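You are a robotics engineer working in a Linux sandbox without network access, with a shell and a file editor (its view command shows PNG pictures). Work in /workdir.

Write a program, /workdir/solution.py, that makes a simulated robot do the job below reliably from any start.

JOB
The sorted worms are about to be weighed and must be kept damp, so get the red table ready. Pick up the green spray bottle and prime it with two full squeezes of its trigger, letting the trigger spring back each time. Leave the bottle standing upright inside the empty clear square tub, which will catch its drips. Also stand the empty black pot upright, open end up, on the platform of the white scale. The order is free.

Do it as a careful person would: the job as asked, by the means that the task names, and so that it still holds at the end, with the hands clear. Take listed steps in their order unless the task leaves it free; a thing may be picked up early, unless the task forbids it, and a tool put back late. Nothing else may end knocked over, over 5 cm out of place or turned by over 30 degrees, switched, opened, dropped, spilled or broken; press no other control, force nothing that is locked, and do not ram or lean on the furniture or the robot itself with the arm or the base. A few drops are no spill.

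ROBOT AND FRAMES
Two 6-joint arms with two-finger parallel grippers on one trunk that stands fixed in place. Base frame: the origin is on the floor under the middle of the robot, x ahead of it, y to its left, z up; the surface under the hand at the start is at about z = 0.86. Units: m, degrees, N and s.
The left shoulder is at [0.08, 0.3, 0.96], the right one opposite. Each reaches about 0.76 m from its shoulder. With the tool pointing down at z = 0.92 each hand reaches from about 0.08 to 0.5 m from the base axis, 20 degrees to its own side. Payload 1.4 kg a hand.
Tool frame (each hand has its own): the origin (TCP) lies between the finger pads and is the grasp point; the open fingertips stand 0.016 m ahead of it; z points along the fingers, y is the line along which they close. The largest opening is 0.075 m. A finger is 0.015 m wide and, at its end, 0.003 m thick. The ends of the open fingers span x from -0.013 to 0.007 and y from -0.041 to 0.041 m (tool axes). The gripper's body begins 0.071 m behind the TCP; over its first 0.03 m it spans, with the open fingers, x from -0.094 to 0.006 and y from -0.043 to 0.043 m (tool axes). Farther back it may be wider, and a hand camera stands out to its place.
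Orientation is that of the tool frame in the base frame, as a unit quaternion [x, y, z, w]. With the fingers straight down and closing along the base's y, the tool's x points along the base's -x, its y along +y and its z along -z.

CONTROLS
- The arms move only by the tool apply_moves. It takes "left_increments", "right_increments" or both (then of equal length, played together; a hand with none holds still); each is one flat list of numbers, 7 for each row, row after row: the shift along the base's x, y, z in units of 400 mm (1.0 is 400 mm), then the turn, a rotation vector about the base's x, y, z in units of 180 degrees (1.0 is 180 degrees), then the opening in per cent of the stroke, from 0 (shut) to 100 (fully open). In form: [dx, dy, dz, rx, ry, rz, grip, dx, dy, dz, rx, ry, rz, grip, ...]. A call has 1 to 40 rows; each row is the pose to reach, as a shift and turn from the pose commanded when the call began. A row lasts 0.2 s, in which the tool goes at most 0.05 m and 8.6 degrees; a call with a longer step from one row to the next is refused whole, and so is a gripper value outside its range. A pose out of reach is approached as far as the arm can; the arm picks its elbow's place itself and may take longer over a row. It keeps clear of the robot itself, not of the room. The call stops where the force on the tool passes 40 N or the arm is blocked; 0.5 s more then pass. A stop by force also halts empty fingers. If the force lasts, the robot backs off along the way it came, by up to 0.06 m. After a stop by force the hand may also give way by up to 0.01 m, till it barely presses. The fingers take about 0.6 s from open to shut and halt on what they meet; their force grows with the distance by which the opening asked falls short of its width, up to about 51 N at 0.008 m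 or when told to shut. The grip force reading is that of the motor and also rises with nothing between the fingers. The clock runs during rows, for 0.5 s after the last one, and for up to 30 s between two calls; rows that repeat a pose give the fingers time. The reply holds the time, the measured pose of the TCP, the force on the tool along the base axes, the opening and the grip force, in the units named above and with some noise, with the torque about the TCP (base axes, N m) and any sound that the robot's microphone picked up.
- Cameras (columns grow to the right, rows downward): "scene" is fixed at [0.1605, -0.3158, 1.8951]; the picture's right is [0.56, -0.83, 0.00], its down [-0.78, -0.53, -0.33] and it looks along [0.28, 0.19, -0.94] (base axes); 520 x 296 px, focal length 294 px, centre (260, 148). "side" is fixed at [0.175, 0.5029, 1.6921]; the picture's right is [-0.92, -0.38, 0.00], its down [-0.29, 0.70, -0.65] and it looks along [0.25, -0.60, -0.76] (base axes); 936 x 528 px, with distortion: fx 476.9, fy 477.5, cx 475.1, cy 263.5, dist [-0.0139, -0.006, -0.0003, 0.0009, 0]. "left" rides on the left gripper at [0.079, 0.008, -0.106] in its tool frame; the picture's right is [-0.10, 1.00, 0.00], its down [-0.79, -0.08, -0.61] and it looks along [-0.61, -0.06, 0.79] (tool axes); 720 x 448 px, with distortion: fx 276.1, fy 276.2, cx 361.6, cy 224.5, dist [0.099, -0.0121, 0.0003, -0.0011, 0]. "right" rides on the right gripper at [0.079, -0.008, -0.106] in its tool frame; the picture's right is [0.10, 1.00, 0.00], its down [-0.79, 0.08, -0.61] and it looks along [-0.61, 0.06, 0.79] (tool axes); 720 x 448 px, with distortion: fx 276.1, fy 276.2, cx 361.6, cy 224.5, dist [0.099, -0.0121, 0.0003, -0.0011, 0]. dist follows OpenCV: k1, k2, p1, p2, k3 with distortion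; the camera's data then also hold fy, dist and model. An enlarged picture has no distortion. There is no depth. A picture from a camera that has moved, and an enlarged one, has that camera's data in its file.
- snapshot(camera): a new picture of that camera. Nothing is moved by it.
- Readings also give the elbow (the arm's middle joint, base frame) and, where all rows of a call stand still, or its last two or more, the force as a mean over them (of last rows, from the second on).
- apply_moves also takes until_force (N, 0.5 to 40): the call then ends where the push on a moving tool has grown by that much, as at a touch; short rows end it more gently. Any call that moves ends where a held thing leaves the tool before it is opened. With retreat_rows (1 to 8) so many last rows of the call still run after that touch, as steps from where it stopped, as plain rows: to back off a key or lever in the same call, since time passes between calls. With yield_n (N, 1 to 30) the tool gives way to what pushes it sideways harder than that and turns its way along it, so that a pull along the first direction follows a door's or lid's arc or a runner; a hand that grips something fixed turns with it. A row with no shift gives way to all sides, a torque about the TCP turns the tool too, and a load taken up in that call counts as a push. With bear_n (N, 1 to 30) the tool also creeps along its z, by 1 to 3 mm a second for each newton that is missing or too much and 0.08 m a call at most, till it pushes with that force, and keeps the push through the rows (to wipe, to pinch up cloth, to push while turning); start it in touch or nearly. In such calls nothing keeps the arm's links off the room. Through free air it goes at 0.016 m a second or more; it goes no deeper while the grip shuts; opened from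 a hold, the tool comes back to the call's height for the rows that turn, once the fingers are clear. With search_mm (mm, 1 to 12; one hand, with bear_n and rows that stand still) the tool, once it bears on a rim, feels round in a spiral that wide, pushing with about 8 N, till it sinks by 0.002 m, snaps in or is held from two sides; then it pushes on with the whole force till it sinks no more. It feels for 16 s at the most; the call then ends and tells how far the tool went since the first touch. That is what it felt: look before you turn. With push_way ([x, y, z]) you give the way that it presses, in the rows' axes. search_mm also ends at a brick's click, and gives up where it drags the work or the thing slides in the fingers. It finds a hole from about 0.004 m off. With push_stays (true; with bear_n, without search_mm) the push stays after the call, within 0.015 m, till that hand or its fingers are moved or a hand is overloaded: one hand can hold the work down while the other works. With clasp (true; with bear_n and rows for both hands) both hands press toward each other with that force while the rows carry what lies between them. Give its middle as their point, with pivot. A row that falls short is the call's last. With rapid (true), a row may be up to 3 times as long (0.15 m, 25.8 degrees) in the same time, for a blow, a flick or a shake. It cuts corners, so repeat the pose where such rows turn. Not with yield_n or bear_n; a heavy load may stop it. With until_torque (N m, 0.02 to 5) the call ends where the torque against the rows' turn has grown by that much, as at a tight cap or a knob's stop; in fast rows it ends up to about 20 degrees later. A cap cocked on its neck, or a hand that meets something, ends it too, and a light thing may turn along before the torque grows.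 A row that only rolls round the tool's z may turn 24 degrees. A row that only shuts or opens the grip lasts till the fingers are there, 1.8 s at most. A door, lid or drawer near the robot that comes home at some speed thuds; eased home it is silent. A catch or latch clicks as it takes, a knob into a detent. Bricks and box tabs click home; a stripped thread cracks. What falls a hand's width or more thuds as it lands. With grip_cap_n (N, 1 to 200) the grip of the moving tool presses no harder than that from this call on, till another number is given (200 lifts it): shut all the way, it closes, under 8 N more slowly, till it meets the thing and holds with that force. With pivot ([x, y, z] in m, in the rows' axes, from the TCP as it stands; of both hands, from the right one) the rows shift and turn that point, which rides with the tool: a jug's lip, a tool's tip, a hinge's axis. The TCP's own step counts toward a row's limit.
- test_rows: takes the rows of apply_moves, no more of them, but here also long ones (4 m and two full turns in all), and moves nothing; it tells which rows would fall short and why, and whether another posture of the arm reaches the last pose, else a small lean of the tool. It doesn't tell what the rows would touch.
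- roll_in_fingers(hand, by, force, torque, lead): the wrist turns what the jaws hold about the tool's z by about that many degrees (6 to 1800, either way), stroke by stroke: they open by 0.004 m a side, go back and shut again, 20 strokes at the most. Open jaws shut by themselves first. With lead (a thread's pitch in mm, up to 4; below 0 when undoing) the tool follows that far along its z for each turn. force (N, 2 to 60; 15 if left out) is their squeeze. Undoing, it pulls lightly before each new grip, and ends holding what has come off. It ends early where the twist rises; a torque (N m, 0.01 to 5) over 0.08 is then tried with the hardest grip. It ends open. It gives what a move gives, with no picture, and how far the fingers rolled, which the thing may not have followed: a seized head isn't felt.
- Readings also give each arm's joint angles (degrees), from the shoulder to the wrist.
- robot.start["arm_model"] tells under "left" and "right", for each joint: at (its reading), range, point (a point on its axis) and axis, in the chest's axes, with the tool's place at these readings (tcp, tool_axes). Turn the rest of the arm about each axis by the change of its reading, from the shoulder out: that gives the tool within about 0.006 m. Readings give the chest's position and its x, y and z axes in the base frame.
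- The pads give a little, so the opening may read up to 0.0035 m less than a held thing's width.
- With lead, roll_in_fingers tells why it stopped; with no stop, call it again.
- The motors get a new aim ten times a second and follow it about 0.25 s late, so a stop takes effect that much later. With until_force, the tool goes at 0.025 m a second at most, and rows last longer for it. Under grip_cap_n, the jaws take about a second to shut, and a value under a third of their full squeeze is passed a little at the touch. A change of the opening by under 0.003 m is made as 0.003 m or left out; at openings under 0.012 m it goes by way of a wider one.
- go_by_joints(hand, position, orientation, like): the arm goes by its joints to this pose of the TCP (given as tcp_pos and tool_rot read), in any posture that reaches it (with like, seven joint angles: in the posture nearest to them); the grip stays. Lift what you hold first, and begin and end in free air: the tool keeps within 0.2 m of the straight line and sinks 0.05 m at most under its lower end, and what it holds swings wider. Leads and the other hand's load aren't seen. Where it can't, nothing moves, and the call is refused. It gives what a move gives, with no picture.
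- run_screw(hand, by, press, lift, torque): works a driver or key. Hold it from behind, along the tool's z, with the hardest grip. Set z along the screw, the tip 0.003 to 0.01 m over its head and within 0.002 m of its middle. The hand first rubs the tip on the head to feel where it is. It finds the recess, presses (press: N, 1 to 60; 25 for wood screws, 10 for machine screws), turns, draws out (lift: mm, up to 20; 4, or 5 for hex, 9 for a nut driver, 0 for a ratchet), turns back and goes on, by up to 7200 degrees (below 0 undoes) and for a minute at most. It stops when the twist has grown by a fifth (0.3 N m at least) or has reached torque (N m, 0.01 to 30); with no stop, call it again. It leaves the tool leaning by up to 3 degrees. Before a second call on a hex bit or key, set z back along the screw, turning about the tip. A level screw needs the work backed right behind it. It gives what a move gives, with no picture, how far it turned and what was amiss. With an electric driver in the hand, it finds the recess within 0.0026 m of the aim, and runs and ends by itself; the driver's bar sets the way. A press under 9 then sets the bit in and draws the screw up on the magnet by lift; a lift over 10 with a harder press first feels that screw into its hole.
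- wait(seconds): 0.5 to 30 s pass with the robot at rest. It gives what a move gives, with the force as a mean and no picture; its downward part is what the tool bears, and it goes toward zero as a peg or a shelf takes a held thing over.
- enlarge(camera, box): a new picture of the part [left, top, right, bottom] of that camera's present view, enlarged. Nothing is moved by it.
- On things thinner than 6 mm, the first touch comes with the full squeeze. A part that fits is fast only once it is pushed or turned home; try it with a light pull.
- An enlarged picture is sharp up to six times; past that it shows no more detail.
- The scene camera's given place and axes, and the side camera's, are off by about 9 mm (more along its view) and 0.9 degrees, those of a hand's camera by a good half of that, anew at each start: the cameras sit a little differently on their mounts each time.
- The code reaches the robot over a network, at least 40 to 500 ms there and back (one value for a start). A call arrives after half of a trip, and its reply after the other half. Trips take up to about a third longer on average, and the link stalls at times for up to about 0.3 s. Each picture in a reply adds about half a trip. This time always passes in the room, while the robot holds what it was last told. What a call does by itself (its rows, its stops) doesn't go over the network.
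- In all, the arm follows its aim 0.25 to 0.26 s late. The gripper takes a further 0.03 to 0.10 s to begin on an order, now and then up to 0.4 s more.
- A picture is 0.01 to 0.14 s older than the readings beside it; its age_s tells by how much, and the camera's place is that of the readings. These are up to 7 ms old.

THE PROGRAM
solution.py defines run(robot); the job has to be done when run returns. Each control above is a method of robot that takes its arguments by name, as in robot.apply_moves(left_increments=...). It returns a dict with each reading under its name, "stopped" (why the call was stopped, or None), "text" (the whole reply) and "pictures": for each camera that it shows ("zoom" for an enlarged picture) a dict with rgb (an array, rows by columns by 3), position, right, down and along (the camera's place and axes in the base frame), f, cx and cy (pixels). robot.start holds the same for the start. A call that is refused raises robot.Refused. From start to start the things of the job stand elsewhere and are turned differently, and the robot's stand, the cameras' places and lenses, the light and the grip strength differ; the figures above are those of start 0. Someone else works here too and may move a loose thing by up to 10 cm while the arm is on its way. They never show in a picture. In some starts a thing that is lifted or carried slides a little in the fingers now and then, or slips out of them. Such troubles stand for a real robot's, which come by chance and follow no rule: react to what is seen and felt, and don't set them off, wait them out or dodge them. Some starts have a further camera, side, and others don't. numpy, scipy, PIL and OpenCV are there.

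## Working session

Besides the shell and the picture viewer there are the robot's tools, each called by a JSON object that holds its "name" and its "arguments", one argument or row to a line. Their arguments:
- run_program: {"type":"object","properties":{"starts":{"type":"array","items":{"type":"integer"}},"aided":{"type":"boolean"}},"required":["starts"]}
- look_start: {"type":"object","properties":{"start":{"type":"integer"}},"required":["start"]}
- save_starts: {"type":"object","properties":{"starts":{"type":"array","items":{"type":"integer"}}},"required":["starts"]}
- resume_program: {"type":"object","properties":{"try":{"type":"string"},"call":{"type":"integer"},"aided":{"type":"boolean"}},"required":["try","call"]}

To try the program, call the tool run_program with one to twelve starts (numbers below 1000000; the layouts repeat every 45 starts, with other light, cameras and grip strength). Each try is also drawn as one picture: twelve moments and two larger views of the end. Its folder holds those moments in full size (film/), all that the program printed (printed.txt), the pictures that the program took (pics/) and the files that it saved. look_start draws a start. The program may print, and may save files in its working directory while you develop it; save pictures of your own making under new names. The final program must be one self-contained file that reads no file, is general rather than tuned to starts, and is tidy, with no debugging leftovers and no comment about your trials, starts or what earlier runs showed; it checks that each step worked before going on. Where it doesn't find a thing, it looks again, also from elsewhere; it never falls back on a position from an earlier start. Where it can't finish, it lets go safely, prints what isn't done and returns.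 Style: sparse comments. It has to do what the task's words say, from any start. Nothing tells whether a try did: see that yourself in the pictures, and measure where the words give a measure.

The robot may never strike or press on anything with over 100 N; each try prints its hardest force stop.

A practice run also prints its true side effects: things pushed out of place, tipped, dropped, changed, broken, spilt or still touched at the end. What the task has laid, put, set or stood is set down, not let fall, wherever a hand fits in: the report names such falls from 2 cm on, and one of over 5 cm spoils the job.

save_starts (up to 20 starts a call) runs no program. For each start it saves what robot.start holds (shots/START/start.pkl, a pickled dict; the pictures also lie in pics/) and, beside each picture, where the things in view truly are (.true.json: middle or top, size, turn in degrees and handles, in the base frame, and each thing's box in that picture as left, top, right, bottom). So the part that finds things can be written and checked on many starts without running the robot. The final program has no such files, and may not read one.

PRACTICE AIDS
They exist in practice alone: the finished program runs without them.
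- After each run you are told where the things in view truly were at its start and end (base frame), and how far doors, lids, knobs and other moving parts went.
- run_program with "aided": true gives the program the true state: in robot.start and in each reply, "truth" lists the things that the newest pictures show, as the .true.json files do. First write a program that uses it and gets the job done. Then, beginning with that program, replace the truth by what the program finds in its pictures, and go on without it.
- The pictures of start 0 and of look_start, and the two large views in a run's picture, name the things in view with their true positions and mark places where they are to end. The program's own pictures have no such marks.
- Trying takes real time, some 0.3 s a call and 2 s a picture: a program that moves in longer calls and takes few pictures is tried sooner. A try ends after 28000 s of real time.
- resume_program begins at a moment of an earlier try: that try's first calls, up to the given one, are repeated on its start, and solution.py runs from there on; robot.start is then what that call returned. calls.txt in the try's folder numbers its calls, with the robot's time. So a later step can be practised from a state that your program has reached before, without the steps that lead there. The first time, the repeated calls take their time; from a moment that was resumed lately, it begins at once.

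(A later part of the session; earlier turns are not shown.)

View /workdir/runs/069_start196/film.png

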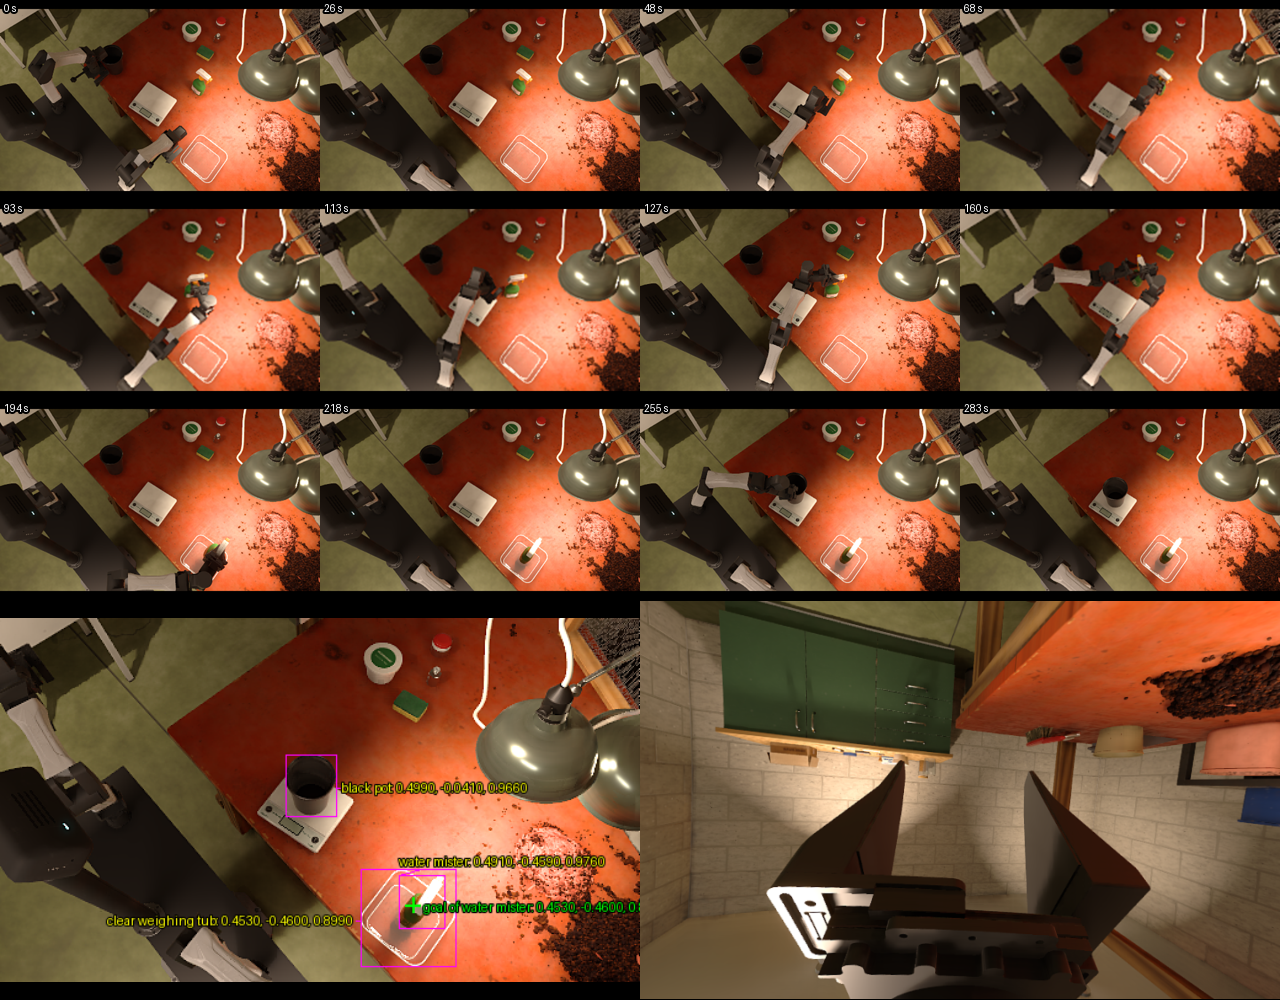

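{"name": "run_program", "arguments": {
  "starts": [201,202,203,204,205,206,207,208,209,210,211,212]
}}

```text
start 201: the program ran to its end; ended at 203 s after 137 calls; force stops 0; side effects: none; picture: runs/070_start201/film.png
truly, at the start (base frame, m): water mister middle [0.707, -0.218, 0.972], turned 166.0 degrees; water mister trigger middle [0.737, -0.226, 1.04], turned to -0.0 degrees (shut 0.0, open 20.0); weigh tub top [0.417, -0.291, 0.864], turned 114.0 degrees; black pot middle [0.487, 0.231, 0.936], turned -143.0 degrees; scale platform top [0.677, -0.027, 0.889], turned -11.0 degrees; clear weighing tub middle [0.417, -0.291, 0.899], turned 114.0 degrees
truly, at the end (base frame, m): water mister middle [0.43, -0.294, 0.976], turned -151.0 degrees; water mister trigger middle [0.456, -0.279, 1.044], turned to -0.0 degrees (shut 0.0, open 20.0); weigh tub top [0.417, -0.291, 0.864], turned 114.0 degrees; black pot middle [0.686, -0.021, 0.966], turned -137.0 degrees; scale platform top [0.677, -0.027, 0.889], turned -11.0 degrees
truly, parts that move: water mister trigger turns from 0 (shut) to 20 (open) degrees: -0 at the start, -0 to 20 on the way, -0 at the end; scale power key slides from 0 (shut) to 2 (open) mm: -0 at the start, -0 to -0 on the way, -0 at the end; tare key slides from 0 (shut) to 2 (open) mm: -0 at the start, -0 to -0 on the way, -0 at the end; small lamp turns from -30 (shut) to 30 (open) degrees: 0 at the start, 0 to 0 on the way, 0 at the end
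The job is done.

start 202: the program ran to its end; ended at 208 s after 150 calls; force stops 0; side effects: none; picture: runs/070_start202/film.png
truly, at the start (base frame, m): water mister middle [0.693, -0.067, 0.972], turned 177.0 degrees; water mister trigger middle [0.724, -0.069, 1.04], turned to -0.0 degrees (shut 0.0, open 20.0); weigh tub top [0.492, -0.166, 0.864], turned 87.0 degrees; black pot middle [0.385, 0.201, 0.936], turned -113.0 degrees; scale platform top [0.628, 0.187, 0.889], turned 49.0 degrees; scale middle [0.646, 0.171, 0.875], turned 49.0 degrees; clear weighing tub middle [0.492, -0.166, 0.899], turned 87.0 degrees; scale power key middle [0.644, 0.065, 0.882], slid to -0.0 (shut 0.0, open 0.002); sponge middle [0.9, 0.14, 0.876]; small lamp plug middle [0.85, 0.546, 1.017], turned 0.0 degrees
truly, at the end (base frame, m): water mister middle [0.493, -0.163, 0.976], turned -118.0 degrees; water mister trigger middle [0.508, -0.136, 1.044], turned to -0.0 degrees (shut 0.0, open 20.0); weigh tub top [0.492, -0.166, 0.864], turned 87.0 degrees; black pot middle [0.639, 0.185, 0.966], turned -164.0 degrees
truly, parts that move: water mister trigger turns from 0 (shut) to 20 (open) degrees: -0 at the start, -0 to 20 on the way, -0 at the end; scale power key slides from 0 (shut) to 2 (open) mm: -0 at the start, -0 to -0 on the way, -0 at the end; small lamp turns from -30 (shut) to 30 (open) degrees: 0 at the start, 0 to 0 on the way, 0 at the end; tare key slides from 0 (shut) to 2 (open) mm: -0 at the start, -0 to -0 on the way, -0 at the end; small lamp knob turns from 0 (shut) to 90 (open) degrees: 90 at the start, 90 to 90 on the way, 90 at the end
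The job is done.

start 203: the program ran to its end; ended at 429 s after 257 calls; force stops 0; side effects: none; picture: runs/070_start203/film.png
truly, at the start (base frame, m): water mister middle [0.701, -0.066, 0.972], turned 26.0 degrees; water mister trigger middle [0.674, -0.079, 1.04], turned to -0.0 degrees (shut 0.0, open 20.0); weigh tub top [0.491, -0.31, 0.864], turned 57.0 degrees; black pot middle [0.563, 0.388, 0.936], turned 52.0 degrees; scale platform top [0.697, 0.138, 0.889], turned 103.0 degrees; clear weighing tub middle [0.491, -0.31, 0.899], turned 57.0 degrees
truly, at the end (base frame, m): water mister middle [0.501, -0.304, 0.976], turned -138.0 degrees; water mister trigger middle [0.524, -0.283, 1.044], turned to -0.0 degrees (shut 0.0, open 20.0); weigh tub top [0.492, -0.31, 0.864], turned 57.0 degrees; black pot middle [0.698, 0.143, 0.966], turned 13.0 degrees; scale platform top [0.697, 0.138, 0.889], turned 103.0 degrees
truly, parts that move: water mister trigger turns from 0 (shut) to 20 (open) degrees: -0 at the start, -0 to 20 on the way, -0 at the end; scale power key slides from 0 (shut) to 2 (open) mm: -0 at the start, -0 to -0 on the way, -0 at the end; tare key slides from 0 (shut) to 2 (open) mm: -0 at the start, -0 to -0 on the way, -0 at the end; small lamp turns from -30 (shut) to 30 (open) degrees: 0 at the start, 0 to 0 on the way, 0 at the end; small lamp knob turns from 0 (shut) to 90 (open) degrees: 90 at the start, 90 to 90 on the way, 90 at the end
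The job is done.

start 204: the program ran to its end; ended at 257 s after 176 calls; force stops 0; side effects: none; picture: runs/070_start204/film.png
truly, at the start (base frame, m): water mister middle [0.716, -0.118, 0.972], turned -83.0 degrees; water mister trigger middle [0.712, -0.087, 1.04], turned to -0.0 degrees (shut 0.0, open 20.0); weigh tub top [0.554, -0.337, 0.864], turned 157.0 degrees; black pot middle [0.571, 0.321, 0.936], turned 171.0 degrees; scale platform top [0.628, 0.069, 0.889], turned -93.0 degrees; scale power key middle [0.54, 0.155, 0.882], slid to -0.0 (shut 0.0, open 0.002); clear weighing tub middle [0.554, -0.337, 0.899], turned 157.0 degrees; scale middle [0.605, 0.071, 0.875], turned -93.0 degrees; tare key middle [0.532, -0.007, 0.882], slid to -0.0 (shut 0.0, open 0.002)
truly, at the end (base frame, m): water mister middle [0.569, -0.329, 0.976], turned -140.0 degrees; water mister trigger middle [0.593, -0.309, 1.044], turned to -0.0 degrees (shut 0.0, open 20.0); weigh tub top [0.554, -0.337, 0.864], turned 157.0 degrees; black pot middle [0.639, 0.066, 0.966], turned 130.0 degrees; scale platform top [0.628, 0.069, 0.889], turned -93.0 degrees
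truly, parts that move: water mister trigger turns from 0 (shut) to 20 (open) degrees: -0 at the start, -0 to 20 on the way, -0 at the end; scale power key slides from 0 (shut) to 2 (open) mm: -0 at the start, -0 to -0 on the way, -0 at the end; tare key slides from 0 (shut) to 2 (open) mm: -0 at the start, -0 to -0 on the way, -0 at the end; small lamp turns from -30 (shut) to 30 (open) degrees: 0 at the start, 0 to 0 on the way, 0 at the end; small lamp knob turns from 0 (shut) to 90 (open) degrees: 90 at the start, 90 to 90 on the way, 90 at the end
The job is done.

start 205: the program ran to its end; ended at 232 s after 142 calls; force stops 0; side effects: none; picture: runs/070_start205/film.png
truly, at the start (base frame, m): water mister middle [0.684, -0.154, 0.972], turned -162.0 degrees; water mister trigger middle [0.713, -0.145, 1.04], turned to -0.0 degrees (shut 0.0, open 20.0); weigh tub top [0.498, -0.21, 0.864], turned 95.0 degrees; black pot middle [0.51, 0.307, 0.936], turned 91.0 degrees; scale platform top [0.663, 0.053, 0.889], turned 1.0 degrees; clear weighing tub middle [0.498, -0.21, 0.899], turned 95.0 degrees; scale power key middle [0.584, -0.041, 0.882], slid to -0.0 (shut 0.0, open 0.002); scale middle [0.663, 0.03, 0.875], turned 1.0 degrees
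truly, at the end (base frame, m): water mister middle [0.513, -0.209, 0.976], turned -120.0 degrees; water mister trigger middle [0.528, -0.183, 1.044], turned to -0.0 degrees (shut 0.0, open 20.0); weigh tub top [0.498, -0.21, 0.864], turned 95.0 degrees; black pot middle [0.67, 0.048, 0.966], turned 82.0 degrees
truly, parts that move: water mister trigger turns from 0 (shut) to 20 (open) degrees: -0 at the start, -0 to 20 on the way, -0 at the end; scale power key slides from 0 (shut) to 2 (open) mm: -0 at the start, -0 to -0 on the way, -0 at the end; tare key slides from 0 (shut) to 2 (open) mm: -0 at the start, -0 to -0 on the way, -0 at the end; small lamp turns from -30 (shut) to 30 (open) degrees: 0 at the start, 0 to 0 on the way, 0 at the end
The job is done.

start 206: the program ran to its end; ended at 268 s after 180 calls; force stops 0; side effects: none; picture: runs/070_start206/film.png
truly, at the start (base frame, m): water mister middle [0.702, -0.102, 0.972], turned 72.0 degrees; water mister trigger middle [0.693, -0.131, 1.04], turned to -0.0 degrees (shut 0.0, open 20.0); weigh tub top [0.475, -0.166, 0.864], turned -103.0 degrees; black pot middle [0.481, 0.362, 0.936], turned -99.0 degrees; scale platform top [0.663, 0.07, 0.889], turned -90.0 degrees; clear weighing tub middle [0.475, -0.166, 0.899], turned -103.0 degrees; scale power key middle [0.57, 0.151, 0.882], slid to -0.0 (shut 0.0, open 0.002); tare key middle [0.57, -0.011, 0.882], slid to -0.0 (shut 0.0, open 0.002); scale middle [0.639, 0.07, 0.875], turned -90.0 degrees
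truly, at the end (base frame, m): water mister middle [0.487, -0.155, 0.976], turned -118.0 degrees; water mister trigger middle [0.501, -0.128, 1.044], turned to -0.0 degrees (shut 0.0, open 20.0); weigh tub top [0.475, -0.166, 0.864], turned -103.0 degrees; black pot middle [0.667, 0.063, 0.966], turned -149.0 degrees; scale platform top [0.663, 0.07, 0.889], turned -90.0 degrees
truly, parts that move: water mister trigger turns from 0 (shut) to 20 (open) degrees: -0 at the start, -0 to 20 on the way, -0 at the end; scale power key slides from 0 (shut) to 2 (open) mm: -0 at the start, -0 to -0 on the way, -0 at the end; tare key slides from 0 (shut) to 2 (open) mm: -0 at the start, -0 to -0 on the way, -0 at the end; small lamp turns from -30 (shut) to 30 (open) degrees: 0 at the start, 0 to 0 on the way, 0 at the end
The job is done.

start 207: the program ran to its end; ended at 326 s after 196 calls; force stops 0; side effects: none; picture: runs/070_start207/film.png
truly, at the start (base frame, m): water mister middle [0.713, -0.106, 0.972], turned 124.0 degrees; water mister trigger middle [0.73, -0.131, 1.04], turned to -0.0 degrees (shut 0.0, open 20.0); weigh tub top [0.457, -0.296, 0.864], turned 71.0 degrees; black pot middle [0.486, 0.284, 0.936], turned 98.0 degrees; scale platform top [0.453, 0.05, 0.889], turned 41.0 degrees; clear weighing tub middle [0.457, -0.296, 0.899], turned 71.0 degrees; scale power key middle [0.452, -0.073, 0.882], slid to -0.0 (shut 0.0, open 0.002); scale middle [0.469, 0.032, 0.875], turned 41.0 degrees; tare key middle [0.575, 0.034, 0.882], slid to -0.0 (shut 0.0, open 0.002)
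truly, at the end (base frame, m): water mister middle [0.467, -0.297, 0.976], turned -137.0 degrees; water mister trigger middle [0.49, -0.276, 1.044], turned to -0.0 degrees (shut 0.0, open 20.0); weigh tub top [0.457, -0.296, 0.864], turned 71.0 degrees; black pot middle [0.458, 0.048, 0.966], turned 55.0 degrees; scale platform top [0.453, 0.05, 0.889], turned 41.0 degrees
truly, parts that move: water mister trigger turns from 0 (shut) to 20 (open) degrees: -0 at the start, -0 to 20 on the way, -0 at the end; scale power key slides from 0 (shut) to 2 (open) mm: -0 at the start, -0 to -0 on the way, -0 at the end; tare key slides from 0 (shut) to 2 (open) mm: -0 at the start, -0 to -0 on the way, -0 at the end; small lamp turns from -30 (shut) to 30 (open) degrees: 0 at the start, 0 to 0 on the way, 0 at the end
The job is done.

start 208: the program ran to its end; ended at 239 s after 171 calls; force stops 0; side effects: none; picture: runs/070_start208/film.png
truly, at the start (base frame, m): water mister middle [0.743, -0.183, 0.972], turned -132.0 degrees; water mister trigger middle [0.763, -0.16, 1.04], turned to -0.0 degrees (shut 0.0, open 20.0); weigh tub top [0.438, -0.255, 0.864], turned 132.0 degrees; black pot middle [0.432, 0.173, 0.936], turned -151.0 degrees; scale platform top [0.684, 0.007, 0.889], turned 170.0 degrees; clear weighing tub middle [0.438, -0.255, 0.899], turned 132.0 degrees; tare key middle [0.621, 0.112, 0.882], slid to -0.0 (shut 0.0, open 0.002)
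truly, at the end (base frame, m): water mister middle [0.45, -0.25, 0.976], turned -137.0 degrees; water mister trigger middle [0.473, -0.229, 1.044], turned to -0.0 degrees (shut 0.0, open 20.0); weigh tub top [0.439, -0.255, 0.864], turned 132.0 degrees; black pot middle [0.674, 0.011, 0.966], turned 148.0 degrees; scale platform top [0.684, 0.007, 0.889], turned 170.0 degrees
truly, parts that move: water mister trigger turns from 0 (shut) to 20 (open) degrees: -0 at the start, -0 to 20 on the way, -0 at the end; tare key slides from 0 (shut) to 2 (open) mm: -0 at the start, -0 to -0 on the way, -0 at the end; scale power key slides from 0 (shut) to 2 (open) mm: -0 at the start, -0 to -0 on the way, -0 at the end; small lamp turns from -30 (shut) to 30 (open) degrees: 0 at the start, 0 to 0 on the way, 0 at the end; small lamp knob turns from 0 (shut) to 90 (open) degrees: 90 at the start, 90 to 90 on the way, 90 at the end
The job is done.

start 209: the program ran to its end; ended at 365 s after 195 calls; force stops 0; side effects: none; picture: runs/070_start209/film.png
truly, at the start (base frame, m): water mister middle [0.683, -0.037, 0.972], turned -71.0 degrees; water mister trigger middle [0.673, -0.008, 1.04], turned to -0.0 degrees (shut 0.0, open 20.0); weigh tub top [0.465, -0.206, 0.864], turned 30.0 degrees; black pot middle [0.543, 0.331, 0.936], turned -85.0 degrees; scale platform top [0.461, 0.095, 0.889], turned 86.0 degrees; clear weighing tub middle [0.465, -0.206, 0.899], turned 30.0 degrees; scale middle [0.484, 0.093, 0.875], turned 86.0 degrees; tare key middle [0.559, 0.169, 0.882], slid to -0.0 (shut 0.0, open 0.002); scale power key middle [0.547, 0.007, 0.882], slid to -0.0 (shut 0.0, open 0.002)
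truly, at the end (base frame, m): water mister middle [0.464, -0.192, 0.976], turned -128.0 degrees; water mister trigger middle [0.482, -0.168, 1.044], turned to -0.0 degrees (shut 0.0, open 20.0); black pot middle [0.463, 0.092, 0.966], turned -99.0 degrees; scale platform top [0.461, 0.095, 0.889], turned 86.0 degrees
truly, parts that move: water mister trigger turns from 0 (shut) to 20 (open) degrees: -0 at the start, -0 to 20 on the way, -0 at the end; tare key slides from 0 (shut) to 2 (open) mm: -0 at the start, -0 to -0 on the way, -0 at the end; scale power key slides from 0 (shut) to 2 (open) mm: -0 at the start, -0 to -0 on the way, -0 at the end; small lamp turns from -30 (shut) to 30 (open) degrees: 0 at the start, 0 to 0 on the way, 0 at the end; big lamp turns from -30 (shut) to 30 (open) degrees: -0 at the start, -0 to -0 on the way, -0 at the end; small lamp knob turns from 0 (shut) to 90 (open) degrees: 90 at the start, 90 to 90 on the way, 90 at the end
The job is done.

start 210: the program ran to its end; ended at 343 s after 249 calls; force stops 0; side effects: none; picture: runs/070_start210/film.png
truly, at the start (base frame, m): water mister middle [0.703, -0.164, 0.972], turned -9.0 degrees; water mister trigger middle [0.672, -0.159, 1.04], turned to -0.0 degrees (shut 0.0, open 20.0); weigh tub top [0.502, -0.342, 0.864], turned 119.0 degrees; black pot middle [0.397, 0.256, 0.936], turned 176.0 degrees; scale platform top [0.474, -0.001, 0.889], turned 33.0 degrees; clear weighing tub middle [0.502, -0.342, 0.899], turned 119.0 degrees; scale middle [0.487, -0.021, 0.875], turned 33.0 degrees; scale power key middle [0.457, -0.122, 0.882], slid to -0.0 (shut 0.0, open 0.002)
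truly, at the end (base frame, m): water mister middle [0.524, -0.34, 0.976], turned -150.0 degrees; water mister trigger middle [0.55, -0.325, 1.044], turned to -0.0 degrees (shut 0.0, open 20.0); weigh tub top [0.502, -0.342, 0.864], turned 119.0 degrees; black pot middle [0.481, -0.006, 0.966], turned 121.0 degrees; scale platform top [0.474, -0.001, 0.889], turned 33.0 degrees
truly, parts that move: water mister trigger turns from 0 (shut) to 20 (open) degrees: -0 at the start, -0 to 20 on the way, -0 at the end; scale power key slides from 0 (shut) to 2 (open) mm: -0 at the start, -0 to -0 on the way, -0 at the end; tare key slides from 0 (shut) to 2 (open) mm: -0 at the start, -0 to -0 on the way, -0 at the end; small lamp turns from -30 (shut) to 30 (open) degrees: 0 at the start, 0 to 0 on the way, 0 at the end; big lamp turns from -30 (shut) to 30 (open) degrees: -0 at the start, -0 to -0 on the way, -0 at the end; small lamp knob turns from 0 (shut) to 90 (open) degrees: 90 at the start, 90 to 90 on the way, 90 at the end
Setback: stopped in row 6 (left hand): the held thing left the tool; the commanded pose is now the measured one
The job is done.

start 211: the program ran to its end; ended at 404 s after 255 calls; force stops 0; side effects: none; picture: runs/070_start211/film.png
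truly, at the start (base frame, m): water mister middle [0.711, -0.038, 0.972], turned 161.0 degrees; water mister trigger middle [0.74, -0.047, 1.04], turned to -0.0 degrees (shut 0.0, open 20.0); weigh tub top [0.523, -0.24, 0.864], turned 1.0 degrees; black pot middle [0.617, 0.332, 0.936], turned 166.0 degrees; scale platform top [0.5, 0.068, 0.889], turned 89.0 degrees; clear weighing tub middle [0.523, -0.24, 0.899], turned 1.0 degrees; tare key middle [0.593, 0.148, 0.882], slid to -0.0 (shut 0.0, open 0.002); scale middle [0.523, 0.068, 0.875], turned 89.0 degrees; scale power key middle [0.591, -0.014, 0.882], slid to -0.0 (shut 0.0, open 0.002)
truly, at the end (base frame, m): water mister middle [0.534, -0.243, 0.976], turned -138.0 degrees; water mister trigger middle [0.557, -0.223, 1.044], turned to -0.0 degrees (shut 0.0, open 20.0); weigh tub top [0.523, -0.24, 0.864], turned 1.0 degrees; black pot middle [0.506, 0.065, 0.966], turned 138.0 degrees
truly, parts that move: water mister trigger turns from 0 (shut) to 20 (open) degrees: -0 at the start, -0 to 20 on the way, -0 at the end; tare key slides from 0 (shut) to 2 (open) mm: -0 at the start, -0 to -0 on the way, -0 at the end; scale power key slides from 0 (shut) to 2 (open) mm: -0 at the start, -0 to -0 on the way, -0 at the end; small lamp turns from -30 (shut) to 30 (open) degrees: 0 at the start, 0 to 0 on the way, 0 at the end; small lamp knob turns from 0 (shut) to 90 (open) degrees: 90 at the start, 90 to 90 on the way, 90 at the end
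Setback: the bottle has slid in the fingers
The job is done.

start 212: the program ran to its end; ended at 286 s after 207 calls; force stops 0; side effects: none; picture: runs/070_start212/film.png
truly, at the start (base frame, m): water mister middle [0.674, -0.184, 0.972], turned -170.0 degrees; water mister trigger middle [0.705, -0.178, 1.04], turned to -0.0 degrees (shut 0.0, open 20.0); weigh tub top [0.487, -0.412, 0.864], turned 104.0 degrees; black pot middle [0.454, 0.34, 0.936], turned -135.0 degrees; scale platform top [0.76, 0.011, 0.889], turned -83.0 degrees; clear weighing tub middle [0.487, -0.412, 0.899], turned 104.0 degrees; tare key middle [0.679, -0.081, 0.882], slid to -0.0 (shut 0.0, open 0.002); scale power key middle [0.658, 0.079, 0.882], slid to -0.0 (shut 0.0, open 0.002); scale middle [0.737, 0.008, 0.875], turned -83.0 degrees
truly, at the end (base frame, m): water mister middle [0.495, -0.405, 0.976], turned -151.0 degrees; water mister trigger middle [0.522, -0.39, 1.044], turned to -0.0 degrees (shut 0.0, open 20.0); weigh tub top [0.488, -0.412, 0.864], turned 104.0 degrees; black pot middle [0.755, 0.022, 0.966], turned -78.0 degrees
truly, parts that move: water mister trigger turns from 0 (shut) to 20 (open) degrees: -0 at the start, -0 to 20 on the way, -0 at the end; tare key slides from 0 (shut) to 2 (open) mm: -0 at the start, -0 to -0 on the way, -0 at the end; scale power key slides from 0 (shut) to 2 (open) mm: -0 at the start, -0 to -0 on the way, -0 at the end; small lamp turns from -30 (shut) to 30 (open) degrees: 0 at the start, 0 to 0 on the way, 0 at the end; small lamp knob turns from 0 (shut) to 90 (open) degrees: 90 at the start, 90 to 90 on the way, 90 at the end
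Setback: no place in reach for the pot
The job is done.
```

```bash
cd /workdir; cmp solution.py final_069.py
```

```text
(no output)
```

{"name": "run_program", "arguments": {
  "starts": [213,214,216,217,218,220,221,222,223,224,226,231]
}}

```text
start 213: the program ran to its end; ended at 290 s after 185 calls; force stops 0; side effects: none; picture: runs/071_start213/film.png
truly, at the start (base frame, m): water mister middle [0.713, -0.105, 0.972], turned -88.0 degrees; water mister trigger middle [0.712, -0.074, 1.04], turned to -0.0 degrees (shut 0.0, open 20.0); weigh tub top [0.581, -0.291, 0.864], turned 97.0 degrees; black pot middle [0.487, 0.367, 0.936], turned 109.0 degrees; scale platform top [0.682, 0.053, 0.889], turned 179.0 degrees; clear weighing tub middle [0.581, -0.291, 0.899], turned 97.0 degrees; tare key middle [0.602, 0.146, 0.882], slid to -0.0 (shut 0.0, open 0.002); scale middle [0.682, 0.076, 0.875], turned 179.0 degrees
truly, at the end (base frame, m): water mister middle [0.595, -0.284, 0.976], turned -129.0 degrees; water mister trigger middle [0.614, -0.26, 1.044], turned to -0.0 degrees (shut 0.0, open 20.0); weigh tub top [0.581, -0.291, 0.864], turned 96.0 degrees; black pot middle [0.692, 0.044, 0.966], turned 57.0 degrees; scale platform top [0.682, 0.053, 0.889], turned 179.0 degrees
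truly, parts that move: water mister trigger turns from 0 (shut) to 20 (open) degrees: -0 at the start, -0 to 20 on the way, -0 at the end; tare key slides from 0 (shut) to 2 (open) mm: -0 at the start, -0 to -0 on the way, -0 at the end; scale power key slides from 0 (shut) to 2 (open) mm: -0 at the start, -0 to -0 on the way, -0 at the end; small lamp turns from -30 (shut) to 30 (open) degrees: 0 at the start, 0 to 0 on the way, 0 at the end
The job is done.

start 214: the program ran to its end; ended at 483 s after 269 calls; force stops 0; side effects: none; picture: runs/071_start214/film.png
truly, at the start (base frame, m): water mister middle [0.828, -0.16, 0.972], turned -157.0 degrees; water mister trigger middle [0.856, -0.148, 1.04], turned to -0.0 degrees (shut 0.0, open 20.0); weigh tub top [0.569, -0.282, 0.864], turned 174.0 degrees; black pot middle [0.437, 0.264, 0.936], turned 100.0 degrees; scale platform top [0.763, 0.108, 0.889], turned 27.0 degrees; clear weighing tub middle [0.569, -0.282, 0.899], turned 174.0 degrees
truly, at the end (base frame, m): water mister middle [0.568, -0.293, 0.976], turned -139.0 degrees; water mister trigger middle [0.591, -0.273, 1.044], turned to -0.0 degrees (shut 0.0, open 20.0); weigh tub top [0.569, -0.282, 0.864], turned 174.0 degrees; black pot middle [0.763, 0.101, 0.966], turned 146.0 degrees; scale platform top [0.763, 0.108, 0.889], turned 27.0 degrees
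truly, parts that move: water mister trigger turns from 0 (shut) to 20 (open) degrees: -0 at the start, -0 to 20 on the way, -0 at the end; scale power key slides from 0 (shut) to 2 (open) mm: -0 at the start, -0 to -0 on the way, -0 at the end; small lamp turns from -30 (shut) to 30 (open) degrees: 0 at the start, 0 to 0 on the way, 0 at the end; tare key slides from 0 (shut) to 2 (open) mm: -0 at the start, -0 to -0 on the way, -0 at the end
Setback: stopped in row 6 (left hand): the held thing left the tool; the commanded pose is now the measured one
The job is done.

start 216: the program ran to its end; ended at 313 s after 193 calls; force stops 0; side effects: none; picture: runs/071_start216/film.png
truly, at the start (base frame, m): water mister middle [0.736, -0.284, 0.972], turned -46.0 degrees; water mister trigger middle [0.715, -0.262, 1.04], turned to -0.0 degrees (shut 0.0, open 20.0); weigh tub top [0.393, -0.47, 0.864], turned -134.0 degrees; black pot middle [0.52, 0.202, 0.936], turned -40.0 degrees; scale platform top [0.527, -0.107, 0.889], turned -63.0 degrees; tare key middle [0.482, -0.222, 0.882], slid to -0.0 (shut 0.0, open 0.002); scale middle [0.506, -0.118, 0.875], turned -63.0 degrees; clear weighing tub middle [0.393, -0.47, 0.899], turned -134.0 degrees; scale power key middle [0.408, -0.077, 0.882], slid to -0.0 (shut 0.0, open 0.002)
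truly, at the end (base frame, m): water mister middle [0.39, -0.488, 0.976], turned 118.0 degrees; water mister trigger middle [0.404, -0.515, 1.044], turned to -0.0 degrees (shut 0.0, open 20.0); weigh tub top [0.394, -0.471, 0.864], turned -134.0 degrees; black pot middle [0.528, -0.106, 0.966], turned -119.0 degrees; scale platform top [0.527, -0.107, 0.889], turned -63.0 degrees; clear weighing tub middle [0.394, -0.471, 0.899], turned -134.0 degrees
truly, parts that move: water mister trigger turns from 0 (shut) to 20 (open) degrees: -0 at the start, -0 to 20 on the way, -0 at the end; tare key slides from 0 (shut) to 2 (open) mm: -0 at the start, -0 to -0 on the way, -0 at the end; scale power key slides from 0 (shut) to 2 (open) mm: -0 at the start, -0 to -0 on the way, -0 at the end; small lamp turns from -30 (shut) to 30 (open) degrees: 0 at the start, 0 to 0 on the way, 0 at the end; small lamp knob turns from 0 (shut) to 90 (open) degrees: 90 at the start, 90 to 90 on the way, 90 at the end
The job is done.

start 217: the program ran to its end; ended at 356 s after 215 calls; force stops 0; side effects: none; picture: runs/071_start217/film.png
truly, at the start (base frame, m): water mister middle [0.717, -0.109, 0.972], turned 26.0 degrees; water mister trigger middle [0.69, -0.122, 1.04], turned to -0.0 degrees (shut 0.0, open 20.0); weigh tub top [0.51, -0.158, 0.864], turned 97.0 degrees; black pot middle [0.447, 0.321, 0.936], turned -153.0 degrees; scale platform top [0.767, 0.089, 0.889], turned 78.0 degrees; clear weighing tub middle [0.51, -0.158, 0.899], turned 97.0 degrees; scale middle [0.79, 0.084, 0.875], turned 78.0 degrees; tare key middle [0.874, 0.149, 0.882], slid to -0.0 (shut 0.0, open 0.002); scale power key middle [0.841, -0.009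, 0.882], slid to -0.0 (shut 0.0, open 0.002)
truly, at the end (base frame, m): water mister middle [0.522, -0.164, 0.976], turned -129.0 degrees; water mister trigger middle [0.542, -0.14, 1.044], turned to -0.0 degrees (shut 0.0, open 20.0); weigh tub top [0.51, -0.158, 0.864], turned 97.0 degrees; black pot middle [0.762, 0.087, 0.966], turned -127.0 degrees; scale platform top [0.767, 0.089, 0.889], turned 78.0 degrees
truly, parts that move: water mister trigger turns from 0 (shut) to 20 (open) degrees: -0 at the start, -0 to 20 on the way, -0 at the end; tare key slides from 0 (shut) to 2 (open) mm: -0 at the start, -0 to -0 on the way, -0 at the end; scale power key slides from 0 (shut) to 2 (open) mm: -0 at the start, -0 to -0 on the way, -0 at the end; small lamp turns from -30 (shut) to 30 (open) degrees: 0 at the start, 0 to 0 on the way, 0 at the end
The job is done.

start 218: the program ran to its end; ended at 365 s after 230 calls; force stops 0; side effects: none; picture: runs/071_start218/film.png
truly, at the start (base frame, m): water mister middle [0.641, -0.161, 0.972], turned 26.0 degrees; water mister trigger middle [0.614, -0.174, 1.04], turned to -0.0 degrees (shut 0.0, open 20.0); weigh tub top [0.415, -0.244, 0.864], turned 72.0 degrees; black pot middle [0.386, 0.223, 0.936], turned 179.0 degrees; scale platform top [0.647, 0.074, 0.889], turned 103.0 degrees; clear weighing tub middle [0.415, -0.244, 0.899], turned 72.0 degrees
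truly, at the end (base frame, m): water mister middle [0.42, -0.246, 0.976], turned -137.0 degrees; water mister trigger middle [0.443, -0.225, 1.044], turned to -0.0 degrees (shut 0.0, open 20.0); weigh tub top [0.415, -0.244, 0.864], turned 72.0 degrees; black pot middle [0.65, 0.07, 0.966], turned 140.0 degrees; scale platform top [0.647, 0.074, 0.889], turned 103.0 degrees
truly, parts that move: water mister trigger turns from 0 (shut) to 20 (open) degrees: -0 at the start, -0 to 20 on the way, -0 at the end; scale power key slides from 0 (shut) to 2 (open) mm: -0 at the start, -0 to -0 on the way, -0 at the end; tare key slides from 0 (shut) to 2 (open) mm: -0 at the start, -0 to -0 on the way, -0 at the end; small lamp turns from -30 (shut) to 30 (open) degrees: 0 at the start, 0 to 0 on the way, 0 at the end; small lamp knob turns from 0 (shut) to 90 (open) degrees: 90 at the start, 90 to 90 on the way, 90 at the end
Setback: stopped in row 5 (right hand): the held thing left the tool; the commanded pose is now the measured one
The job is done.

start 220: the program ran to its end; ended at 299 s after 176 calls; force stops 0; side effects: none; picture: runs/071_start220/film.png
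truly, at the start (base frame, m): water mister middle [0.799, -0.093, 0.972], turned 89.0 degrees; water mister trigger middle [0.798, -0.124, 1.04], turned to -0.0 degrees (shut 0.0, open 20.0); weigh tub top [0.549, -0.255, 0.864], turned -59.0 degrees; black pot middle [0.663, 0.349, 0.936], turned -13.0 degrees; scale platform top [0.504, 0.078, 0.889], turned 40.0 degrees; clear weighing tub middle [0.549, -0.255, 0.899], turned -59.0 degrees; scale middle [0.519, 0.059, 0.875], turned 40.0 degrees; scale power key middle [0.502, -0.045, 0.882], slid to -0.0 (shut 0.0, open 0.002); tare key middle [0.626, 0.059, 0.882], slid to -0.0 (shut 0.0, open 0.002)
truly, at the end (base frame, m): water mister middle [0.561, -0.252, 0.976], turned -141.0 degrees; water mister trigger middle [0.585, -0.233, 1.044], turned to -0.0 degrees (shut 0.0, open 20.0); weigh tub top [0.55, -0.255, 0.864], turned -59.0 degrees; black pot middle [0.51, 0.069, 0.966], turned -23.0 degrees; scale platform top [0.504, 0.078, 0.889], turned 40.0 degrees
truly, parts that move: water mister trigger turns from 0 (shut) to 20 (open) degrees: -0 at the start, -0 to 20 on the way, -0 at the end; scale power key slides from 0 (shut) to 2 (open) mm: -0 at the start, -0 to -0 on the way, -0 at the end; tare key slides from 0 (shut) to 2 (open) mm: -0 at the start, -0 to -0 on the way, -0 at the end; big lamp turns from -30 (shut) to 30 (open) degrees: -0 at the start, -0 to -0 on the way, -0 at the end; small lamp turns from -30 (shut) to 30 (open) degrees: 0 at the start, 0 to 0 on the way, 0 at the end; big lamp knob turns from 0 (shut) to 90 (open) degrees: 90 at the start, 90 to 90 on the way, 90 at the end
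The job is done.

start 221: the program ran to its end; ended at 292 s after 206 calls; force stops 0; side effects: none; picture: runs/071_start221/film.png
truly, at the start (base frame, m): water mister middle [0.692, -0.162, 0.972], turned 112.0 degrees; water mister trigger middle [0.704, -0.19, 1.04], turned to -0.0 degrees (shut 0.0, open 20.0); weigh tub top [0.514, -0.289, 0.864], turned -93.0 degrees; black pot middle [0.454, 0.336, 0.936], turned -180.0 degrees; scale platform top [0.477, 0.069, 0.889], turned -25.0 degrees; clear weighing tub middle [0.514, -0.289, 0.899], turned -93.0 degrees; scale power key middle [0.365, 0.02, 0.882], slid to -0.0 (shut 0.0, open 0.002); scale middle [0.467, 0.048, 0.875], turned -25.0 degrees; tare key middle [0.511, -0.049, 0.882], slid to -0.0 (shut 0.0, open 0.002)
truly, at the end (base frame, m): water mister middle [0.513, -0.28, 0.976], turned -136.0 degrees; water mister trigger middle [0.535, -0.259, 1.044], turned to -0.0 degrees (shut 0.0, open 20.0); weigh tub top [0.514, -0.289, 0.864], turned -93.0 degrees; black pot middle [0.481, 0.063, 0.966], turned 163.0 degrees; scale platform top [0.477, 0.069, 0.889], turned -25.0 degrees
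truly, parts that move: water mister trigger turns from 0 (shut) to 20 (open) degrees: -0 at the start, -0 to 20 on the way, -0 at the end; scale power key slides from 0 (shut) to 2 (open) mm: -0 at the start, -0 to -0 on the way, -0 at the end; tare key slides from 0 (shut) to 2 (open) mm: -0 at the start, -0 to -0 on the way, -0 at the end; big lamp turns from -30 (shut) to 30 (open) degrees: -0 at the start, -0 to -0 on the way, -0 at the end; small lamp turns from -30 (shut) to 30 (open) degrees: 0 at the start, 0 to 0 on the way, 0 at the end; big lamp knob turns from 0 (shut) to 90 (open) degrees: 90 at the start, 90 to 90 on the way, 90 at the end
The job is done.

start 222: the program ran to its end; ended at 338 s after 212 calls; force stops 0; side effects: none; picture: runs/071_start222/film.png
truly, at the start (base frame, m): water mister middle [0.668, -0.107, 0.972], turned -67.0 degrees; water mister trigger middle [0.656, -0.079, 1.04], turned to -0.0 degrees (shut 0.0, open 20.0); weigh tub top [0.499, -0.358, 0.864], turned -9.0 degrees; black pot middle [0.525, 0.303, 0.936], turned -59.0 degrees; scale platform top [0.765, 0.174, 0.889], turned -6.0 degrees; clear weighing tub middle [0.499, -0.358, 0.899], turned -9.0 degrees; scale power key middle [0.675, 0.091, 0.882], slid to -0.0 (shut 0.0, open 0.002)
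truly, at the end (base frame, m): water mister middle [0.505, -0.367, 0.976], turned -152.0 degrees; black pot middle [0.766, 0.176, 0.966], turned -89.0 degrees
truly, parts that move: water mister trigger turns from 0 (shut) to 20 (open) degrees: -0 at the start, -0 to 20 on the way, -0 at the end; scale power key slides from 0 (shut) to 2 (open) mm: -0 at the start, -0 to -0 on the way, -0 at the end; tare key slides from 0 (shut) to 2 (open) mm: -0 at the start, -0 to -0 on the way, -0 at the end; small lamp turns from -30 (shut) to 30 (open) degrees: 0 at the start, 0 to 0 on the way, 0 at the end; small lamp knob turns from 0 (shut) to 90 (open) degrees: 90 at the start, 90 to 90 on the way, 90 at the end
The job is done.

start 223: the program ran to its end; ended at 192 s after 99 calls; force stops 0; side effects: mister is still touched; picture: runs/071_start223/film.png
truly, at the start (base frame, m): water mister middle [0.71, -0.11, 0.972], turned -92.0 degrees; water mister trigger middle [0.711, -0.079, 1.04], turned to -0.0 degrees (shut 0.0, open 20.0); weigh tub top [0.504, -0.191, 0.864], turned -31.0 degrees; black pot middle [0.485, 0.377, 0.936], turned 115.0 degrees; scale platform top [0.757, 0.077, 0.889], turned 100.0 degrees; clear weighing tub middle [0.504, -0.191, 0.899], turned -31.0 degrees
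truly, at the end (base frame, m): water mister middle [0.582, 0.055, 0.974], turned 169.0 degrees; water mister trigger middle [0.618, 0.051, 1.039], turned to -0.0 degrees (shut 0.0, open 20.0); weigh tub top [0.504, -0.191, 0.864], turned -31.0 degrees; black pot middle [0.485, 0.377, 0.936], turned 115.0 degrees; scale platform top [0.757, 0.077, 0.889], turned 100.0 degrees; scale middle [0.78, 0.081, 0.875], turned 100.0 degrees; clear weighing tub middle [0.504, -0.191, 0.899], turned -31.0 degrees; tare key middle [0.834, 0.173, 0.882], slid to -0.0 (shut 0.0, open 0.002); scale power key middle [0.862, 0.013, 0.882], slid to -0.0 (shut 0.0, open 0.002)
truly, parts that move: water mister trigger turns from 0 (shut) to 20 (open) degrees: -0 at the start, -0 to -0 on the way, -0 at the end; scale power key slides from 0 (shut) to 2 (open) mm: -0 at the start, -0 to -0 on the way, -0 at the end; tare key slides from 0 (shut) to 2 (open) mm: -0 at the start, -0 to -0 on the way, -0 at the end
Setback: the bottle is not held well
Setback: the bottle does not come down
Setback: the bottle does not come down
Setback: the bottle does not come down
Setback: the bottle does not come down
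Setback: the bottle does not come down
Setback: the bottle does not come down
Setback: the bottle does not come down
Setback: the bottle does not come down
Setback: the bottle does not come down
Setback: the bottle does not come down
Setback: the bottle does not come down
Setback: the bottle does not come down
Setback: the bottle does not come down
Setback: the bottle does not come down
Setback: the bottle does not come down
Setback: the bottle does not come down
Setback: the bottle does not come down
Setback: the bottle does not come down
Setback: the bottle does not come down
Setback: the bottle does not come down
Setback: the bottle does not come down
Setback: the bottle does not come down
Setback: the bottle does not come down
Setback: the bottle does not come down
Setback: the bottle does not come down
Setback: the bottle does not come down
Setback: the bottle does not come down
Setback: the bottle does not come down
Setback: the bottle does not come down
Not done: prime the bottle, stand the bottle in the tub, stand the pot on the scale

start 224: the program ran to its end; ended at 360 s after 217 calls; force stops 0; side effects: none; picture: runs/071_start224/film.png
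truly, at the start (base frame, m): water mister middle [0.671, -0.084, 0.972], turned 109.0 degrees; water mister trigger middle [0.681, -0.113, 1.04], turned to -0.0 degrees (shut 0.0, open 20.0); weigh tub top [0.481, -0.261, 0.864], turned 132.0 degrees; black pot middle [0.451, 0.362, 0.936], turned 146.0 degrees; scale platform top [0.772, 0.118, 0.889], turned 155.0 degrees; clear weighing tub middle [0.481, -0.261, 0.899], turned 132.0 degrees; tare key middle [0.737, 0.236, 0.882], slid to -0.0 (shut 0.0, open 0.002); scale middle [0.782, 0.139, 0.875], turned 155.0 degrees
truly, at the end (base frame, m): water mister middle [0.469, -0.242, 0.976], turned -129.0 degrees; water mister trigger middle [0.489, -0.218, 1.044], turned to -0.0 degrees (shut 0.0, open 20.0); weigh tub top [0.481, -0.26, 0.864], turned 132.0 degrees; black pot middle [0.791, 0.106, 0.966], turned 81.0 degrees; scale platform top [0.772, 0.118, 0.889], turned 155.0 degrees
truly, parts that move: water mister trigger turns from 0 (shut) to 20 (open) degrees: -0 at the start, -0 to 20 on the way, -0 at the end; tare key slides from 0 (shut) to 2 (open) mm: -0 at the start, -0 to -0 on the way, -0 at the end; scale power key slides from 0 (shut) to 2 (open) mm: -0 at the start, -0 to -0 on the way, -0 at the end; small lamp turns from -30 (shut) to 30 (open) degrees: 0 at the start, 0 to 0 on the way, 0 at the end; small lamp knob turns from 0 (shut) to 90 (open) degrees: 90 at the start, 90 to 90 on the way, 90 at the end
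The job is done.

start 226: the program ran to its end; ended at 409 s after 208 calls; force stops 0; side effects: none; picture: runs/071_start226/film.png
truly, at the start (base frame, m): water mister middle [0.824, -0.174, 0.972], turned -100.0 degrees; water mister trigger middle [0.83, -0.143, 1.04], turned to -0.0 degrees (shut 0.0, open 20.0); weigh tub top [0.535, -0.436, 0.864], turned 11.0 degrees; black pot middle [0.481, 0.341, 0.936], turned -45.0 degrees; scale platform top [0.713, 0.089, 0.889], turned 105.0 degrees; clear weighing tub middle [0.535, -0.436, 0.899], turned 11.0 degrees
truly, at the end (base frame, m): water mister middle [0.545, -0.415, 0.976], turned -148.0 degrees; water mister trigger middle [0.571, -0.398, 1.044], turned to -0.0 degrees (shut 0.0, open 20.0); weigh tub top [0.536, -0.436, 0.864], turned 11.0 degrees; black pot middle [0.721, 0.079, 0.966], turned -78.0 degrees; scale platform top [0.713, 0.089, 0.889], turned 105.0 degrees
truly, parts that move: water mister trigger turns from 0 (shut) to 20 (open) degrees: -0 at the start, -0 to 20 on the way, -0 at the end; scale power key slides from 0 (shut) to 2 (open) mm: -0 at the start, -0 to -0 on the way, -0 at the end; tare key slides from 0 (shut) to 2 (open) mm: -0 at the start, -0 to -0 on the way, -0 at the end; small lamp turns from -30 (shut) to 30 (open) degrees: 0 at the start, 0 to 0 on the way, 0 at the end
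The job is done.

start 231: the program ran to its end; ended at 311 s after 197 calls; force stops 0; side effects: none; picture: runs/071_start231/film.png
truly, at the start (base frame, m): water mister middle [0.653, -0.07, 0.972], turned -39.0 degrees; water mister trigger middle [0.63, -0.05, 1.04], turned to -0.0 degrees (shut 0.0, open 20.0); weigh tub top [0.512, -0.291, 0.864], turned 109.0 degrees; black pot middle [0.443, 0.186, 0.936], turned 96.0 degrees; scale platform top [0.778, 0.149, 0.889], turned -99.0 degrees; clear weighing tub middle [0.512, -0.291, 0.899], turned 109.0 degrees; scale power key middle [0.699, 0.243, 0.882], slid to -0.0 (shut 0.0, open 0.002); tare key middle [0.674, 0.083, 0.882], slid to -0.0 (shut 0.0, open 0.002)
truly, at the end (base frame, m): water mister middle [0.514, -0.288, 0.976], turned -137.0 degrees; black pot middle [0.775, 0.158, 0.966], turned 74.0 degrees
truly, parts that move: water mister trigger turns from 0 (shut) to 20 (open) degrees: -0 at the start, -0 to 20 on the way, -0 at the end; scale power key slides from 0 (shut) to 2 (open) mm: -0 at the start, -0 to -0 on the way, -0 at the end; tare key slides from 0 (shut) to 2 (open) mm: -0 at the start, -0 to -0 on the way, -0 at the end; small lamp turns from -30 (shut) to 30 (open) degrees: 0 at the start, 0 to 0 on the way, 0 at the end
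The job is done.
```

```bash
cd /workdir; cat runs/071_start223/calls.txt | tail -48 | tr '\n' ';'; ls runs/071_start223/pics | grep png | tail -12; cat mp.py
```

```text
52 124.7 s apply_moves;53 126.0 s apply_moves;54 127.5 s apply_moves;55 128.7 s apply_moves;56 130.3 s apply_moves;57 131.6 s apply_moves;58 133.2 s apply_moves;59 134.5 s apply_moves;60 136.1 s apply_moves;61 137.3 s apply_moves;62 138.9 s apply_moves;63 140.2 s apply_moves;64 141.8 s apply_moves;65 143.1 s apply_moves;66 144.6 s apply_moves;67 145.9 s apply_moves;68 147.6 s apply_moves;69 148.8 s apply_moves;70 150.4 s apply_moves;71 151.7 s apply_moves;72 153.4 s apply_moves;73 154.6 s apply_moves;74 156.2 s apply_moves;75 157.5 s apply_moves;76 159.1 s apply_moves;77 160.3 s apply_moves;78 161.8 s apply_moves;79 163.1 s apply_moves;80 164.8 s apply_moves;81 166.1 s apply_moves;82 167.7 s apply_moves;83 169.0 s apply_moves;84 170.5 s apply_moves;85 171.8 s apply_moves;86 173.4 s apply_moves;87 174.6 s apply_moves;88 176.3 s apply_moves;89 177.5 s apply_moves;90 179.1 s apply_moves;91 180.4 s apply_moves;92 182.0 s apply_moves;93 183.2 s apply_moves;94 184.9 s apply_moves;95 186.2 s apply_moves;96 187.8 s apply_moves;97 189.0 s apply_moves;98 190.6 s apply_moves;99 191.9 s apply_moves;026_zoom.png
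027_side.png
028_zoom.png
031_right.png
034_right.png
039_right.png
042_right.png
043_scene.png
044_zoom.png
045_side.png
046_zoom.png
049_right.png
import sys,glob,cv2,numpy as np
run=sys.argv[1]; ids=[int(i) for i in sys.argv[2].split(',')]; cols=int(sys.argv[3]) if len(sys.argv)>3 else 3
ims=[]
for i in ids:
    f=glob.glob(f'runs/{run}/pics/{i:03d}_*.png')[0]; im=cv2.imread(f)
    if 'left' in f or 'right' in f: im=im[::-1,::-1]
    im=cv2.resize((255*(im/255)**.7).astype(np.uint8),(500,312),interpolation=cv2.INTER_AREA); cv2.putText(im,f.split('/')[-1],(4,18),0,.6,(0,255,255),2); ims.append(im)
while len(ims)%cols: ims.append(ims[0]*0)
cv2.imwrite('view/m.jpg',np.vstack([np.hstack(ims[i:i+cols]) for i in range(0,len(ims),cols)]))
```

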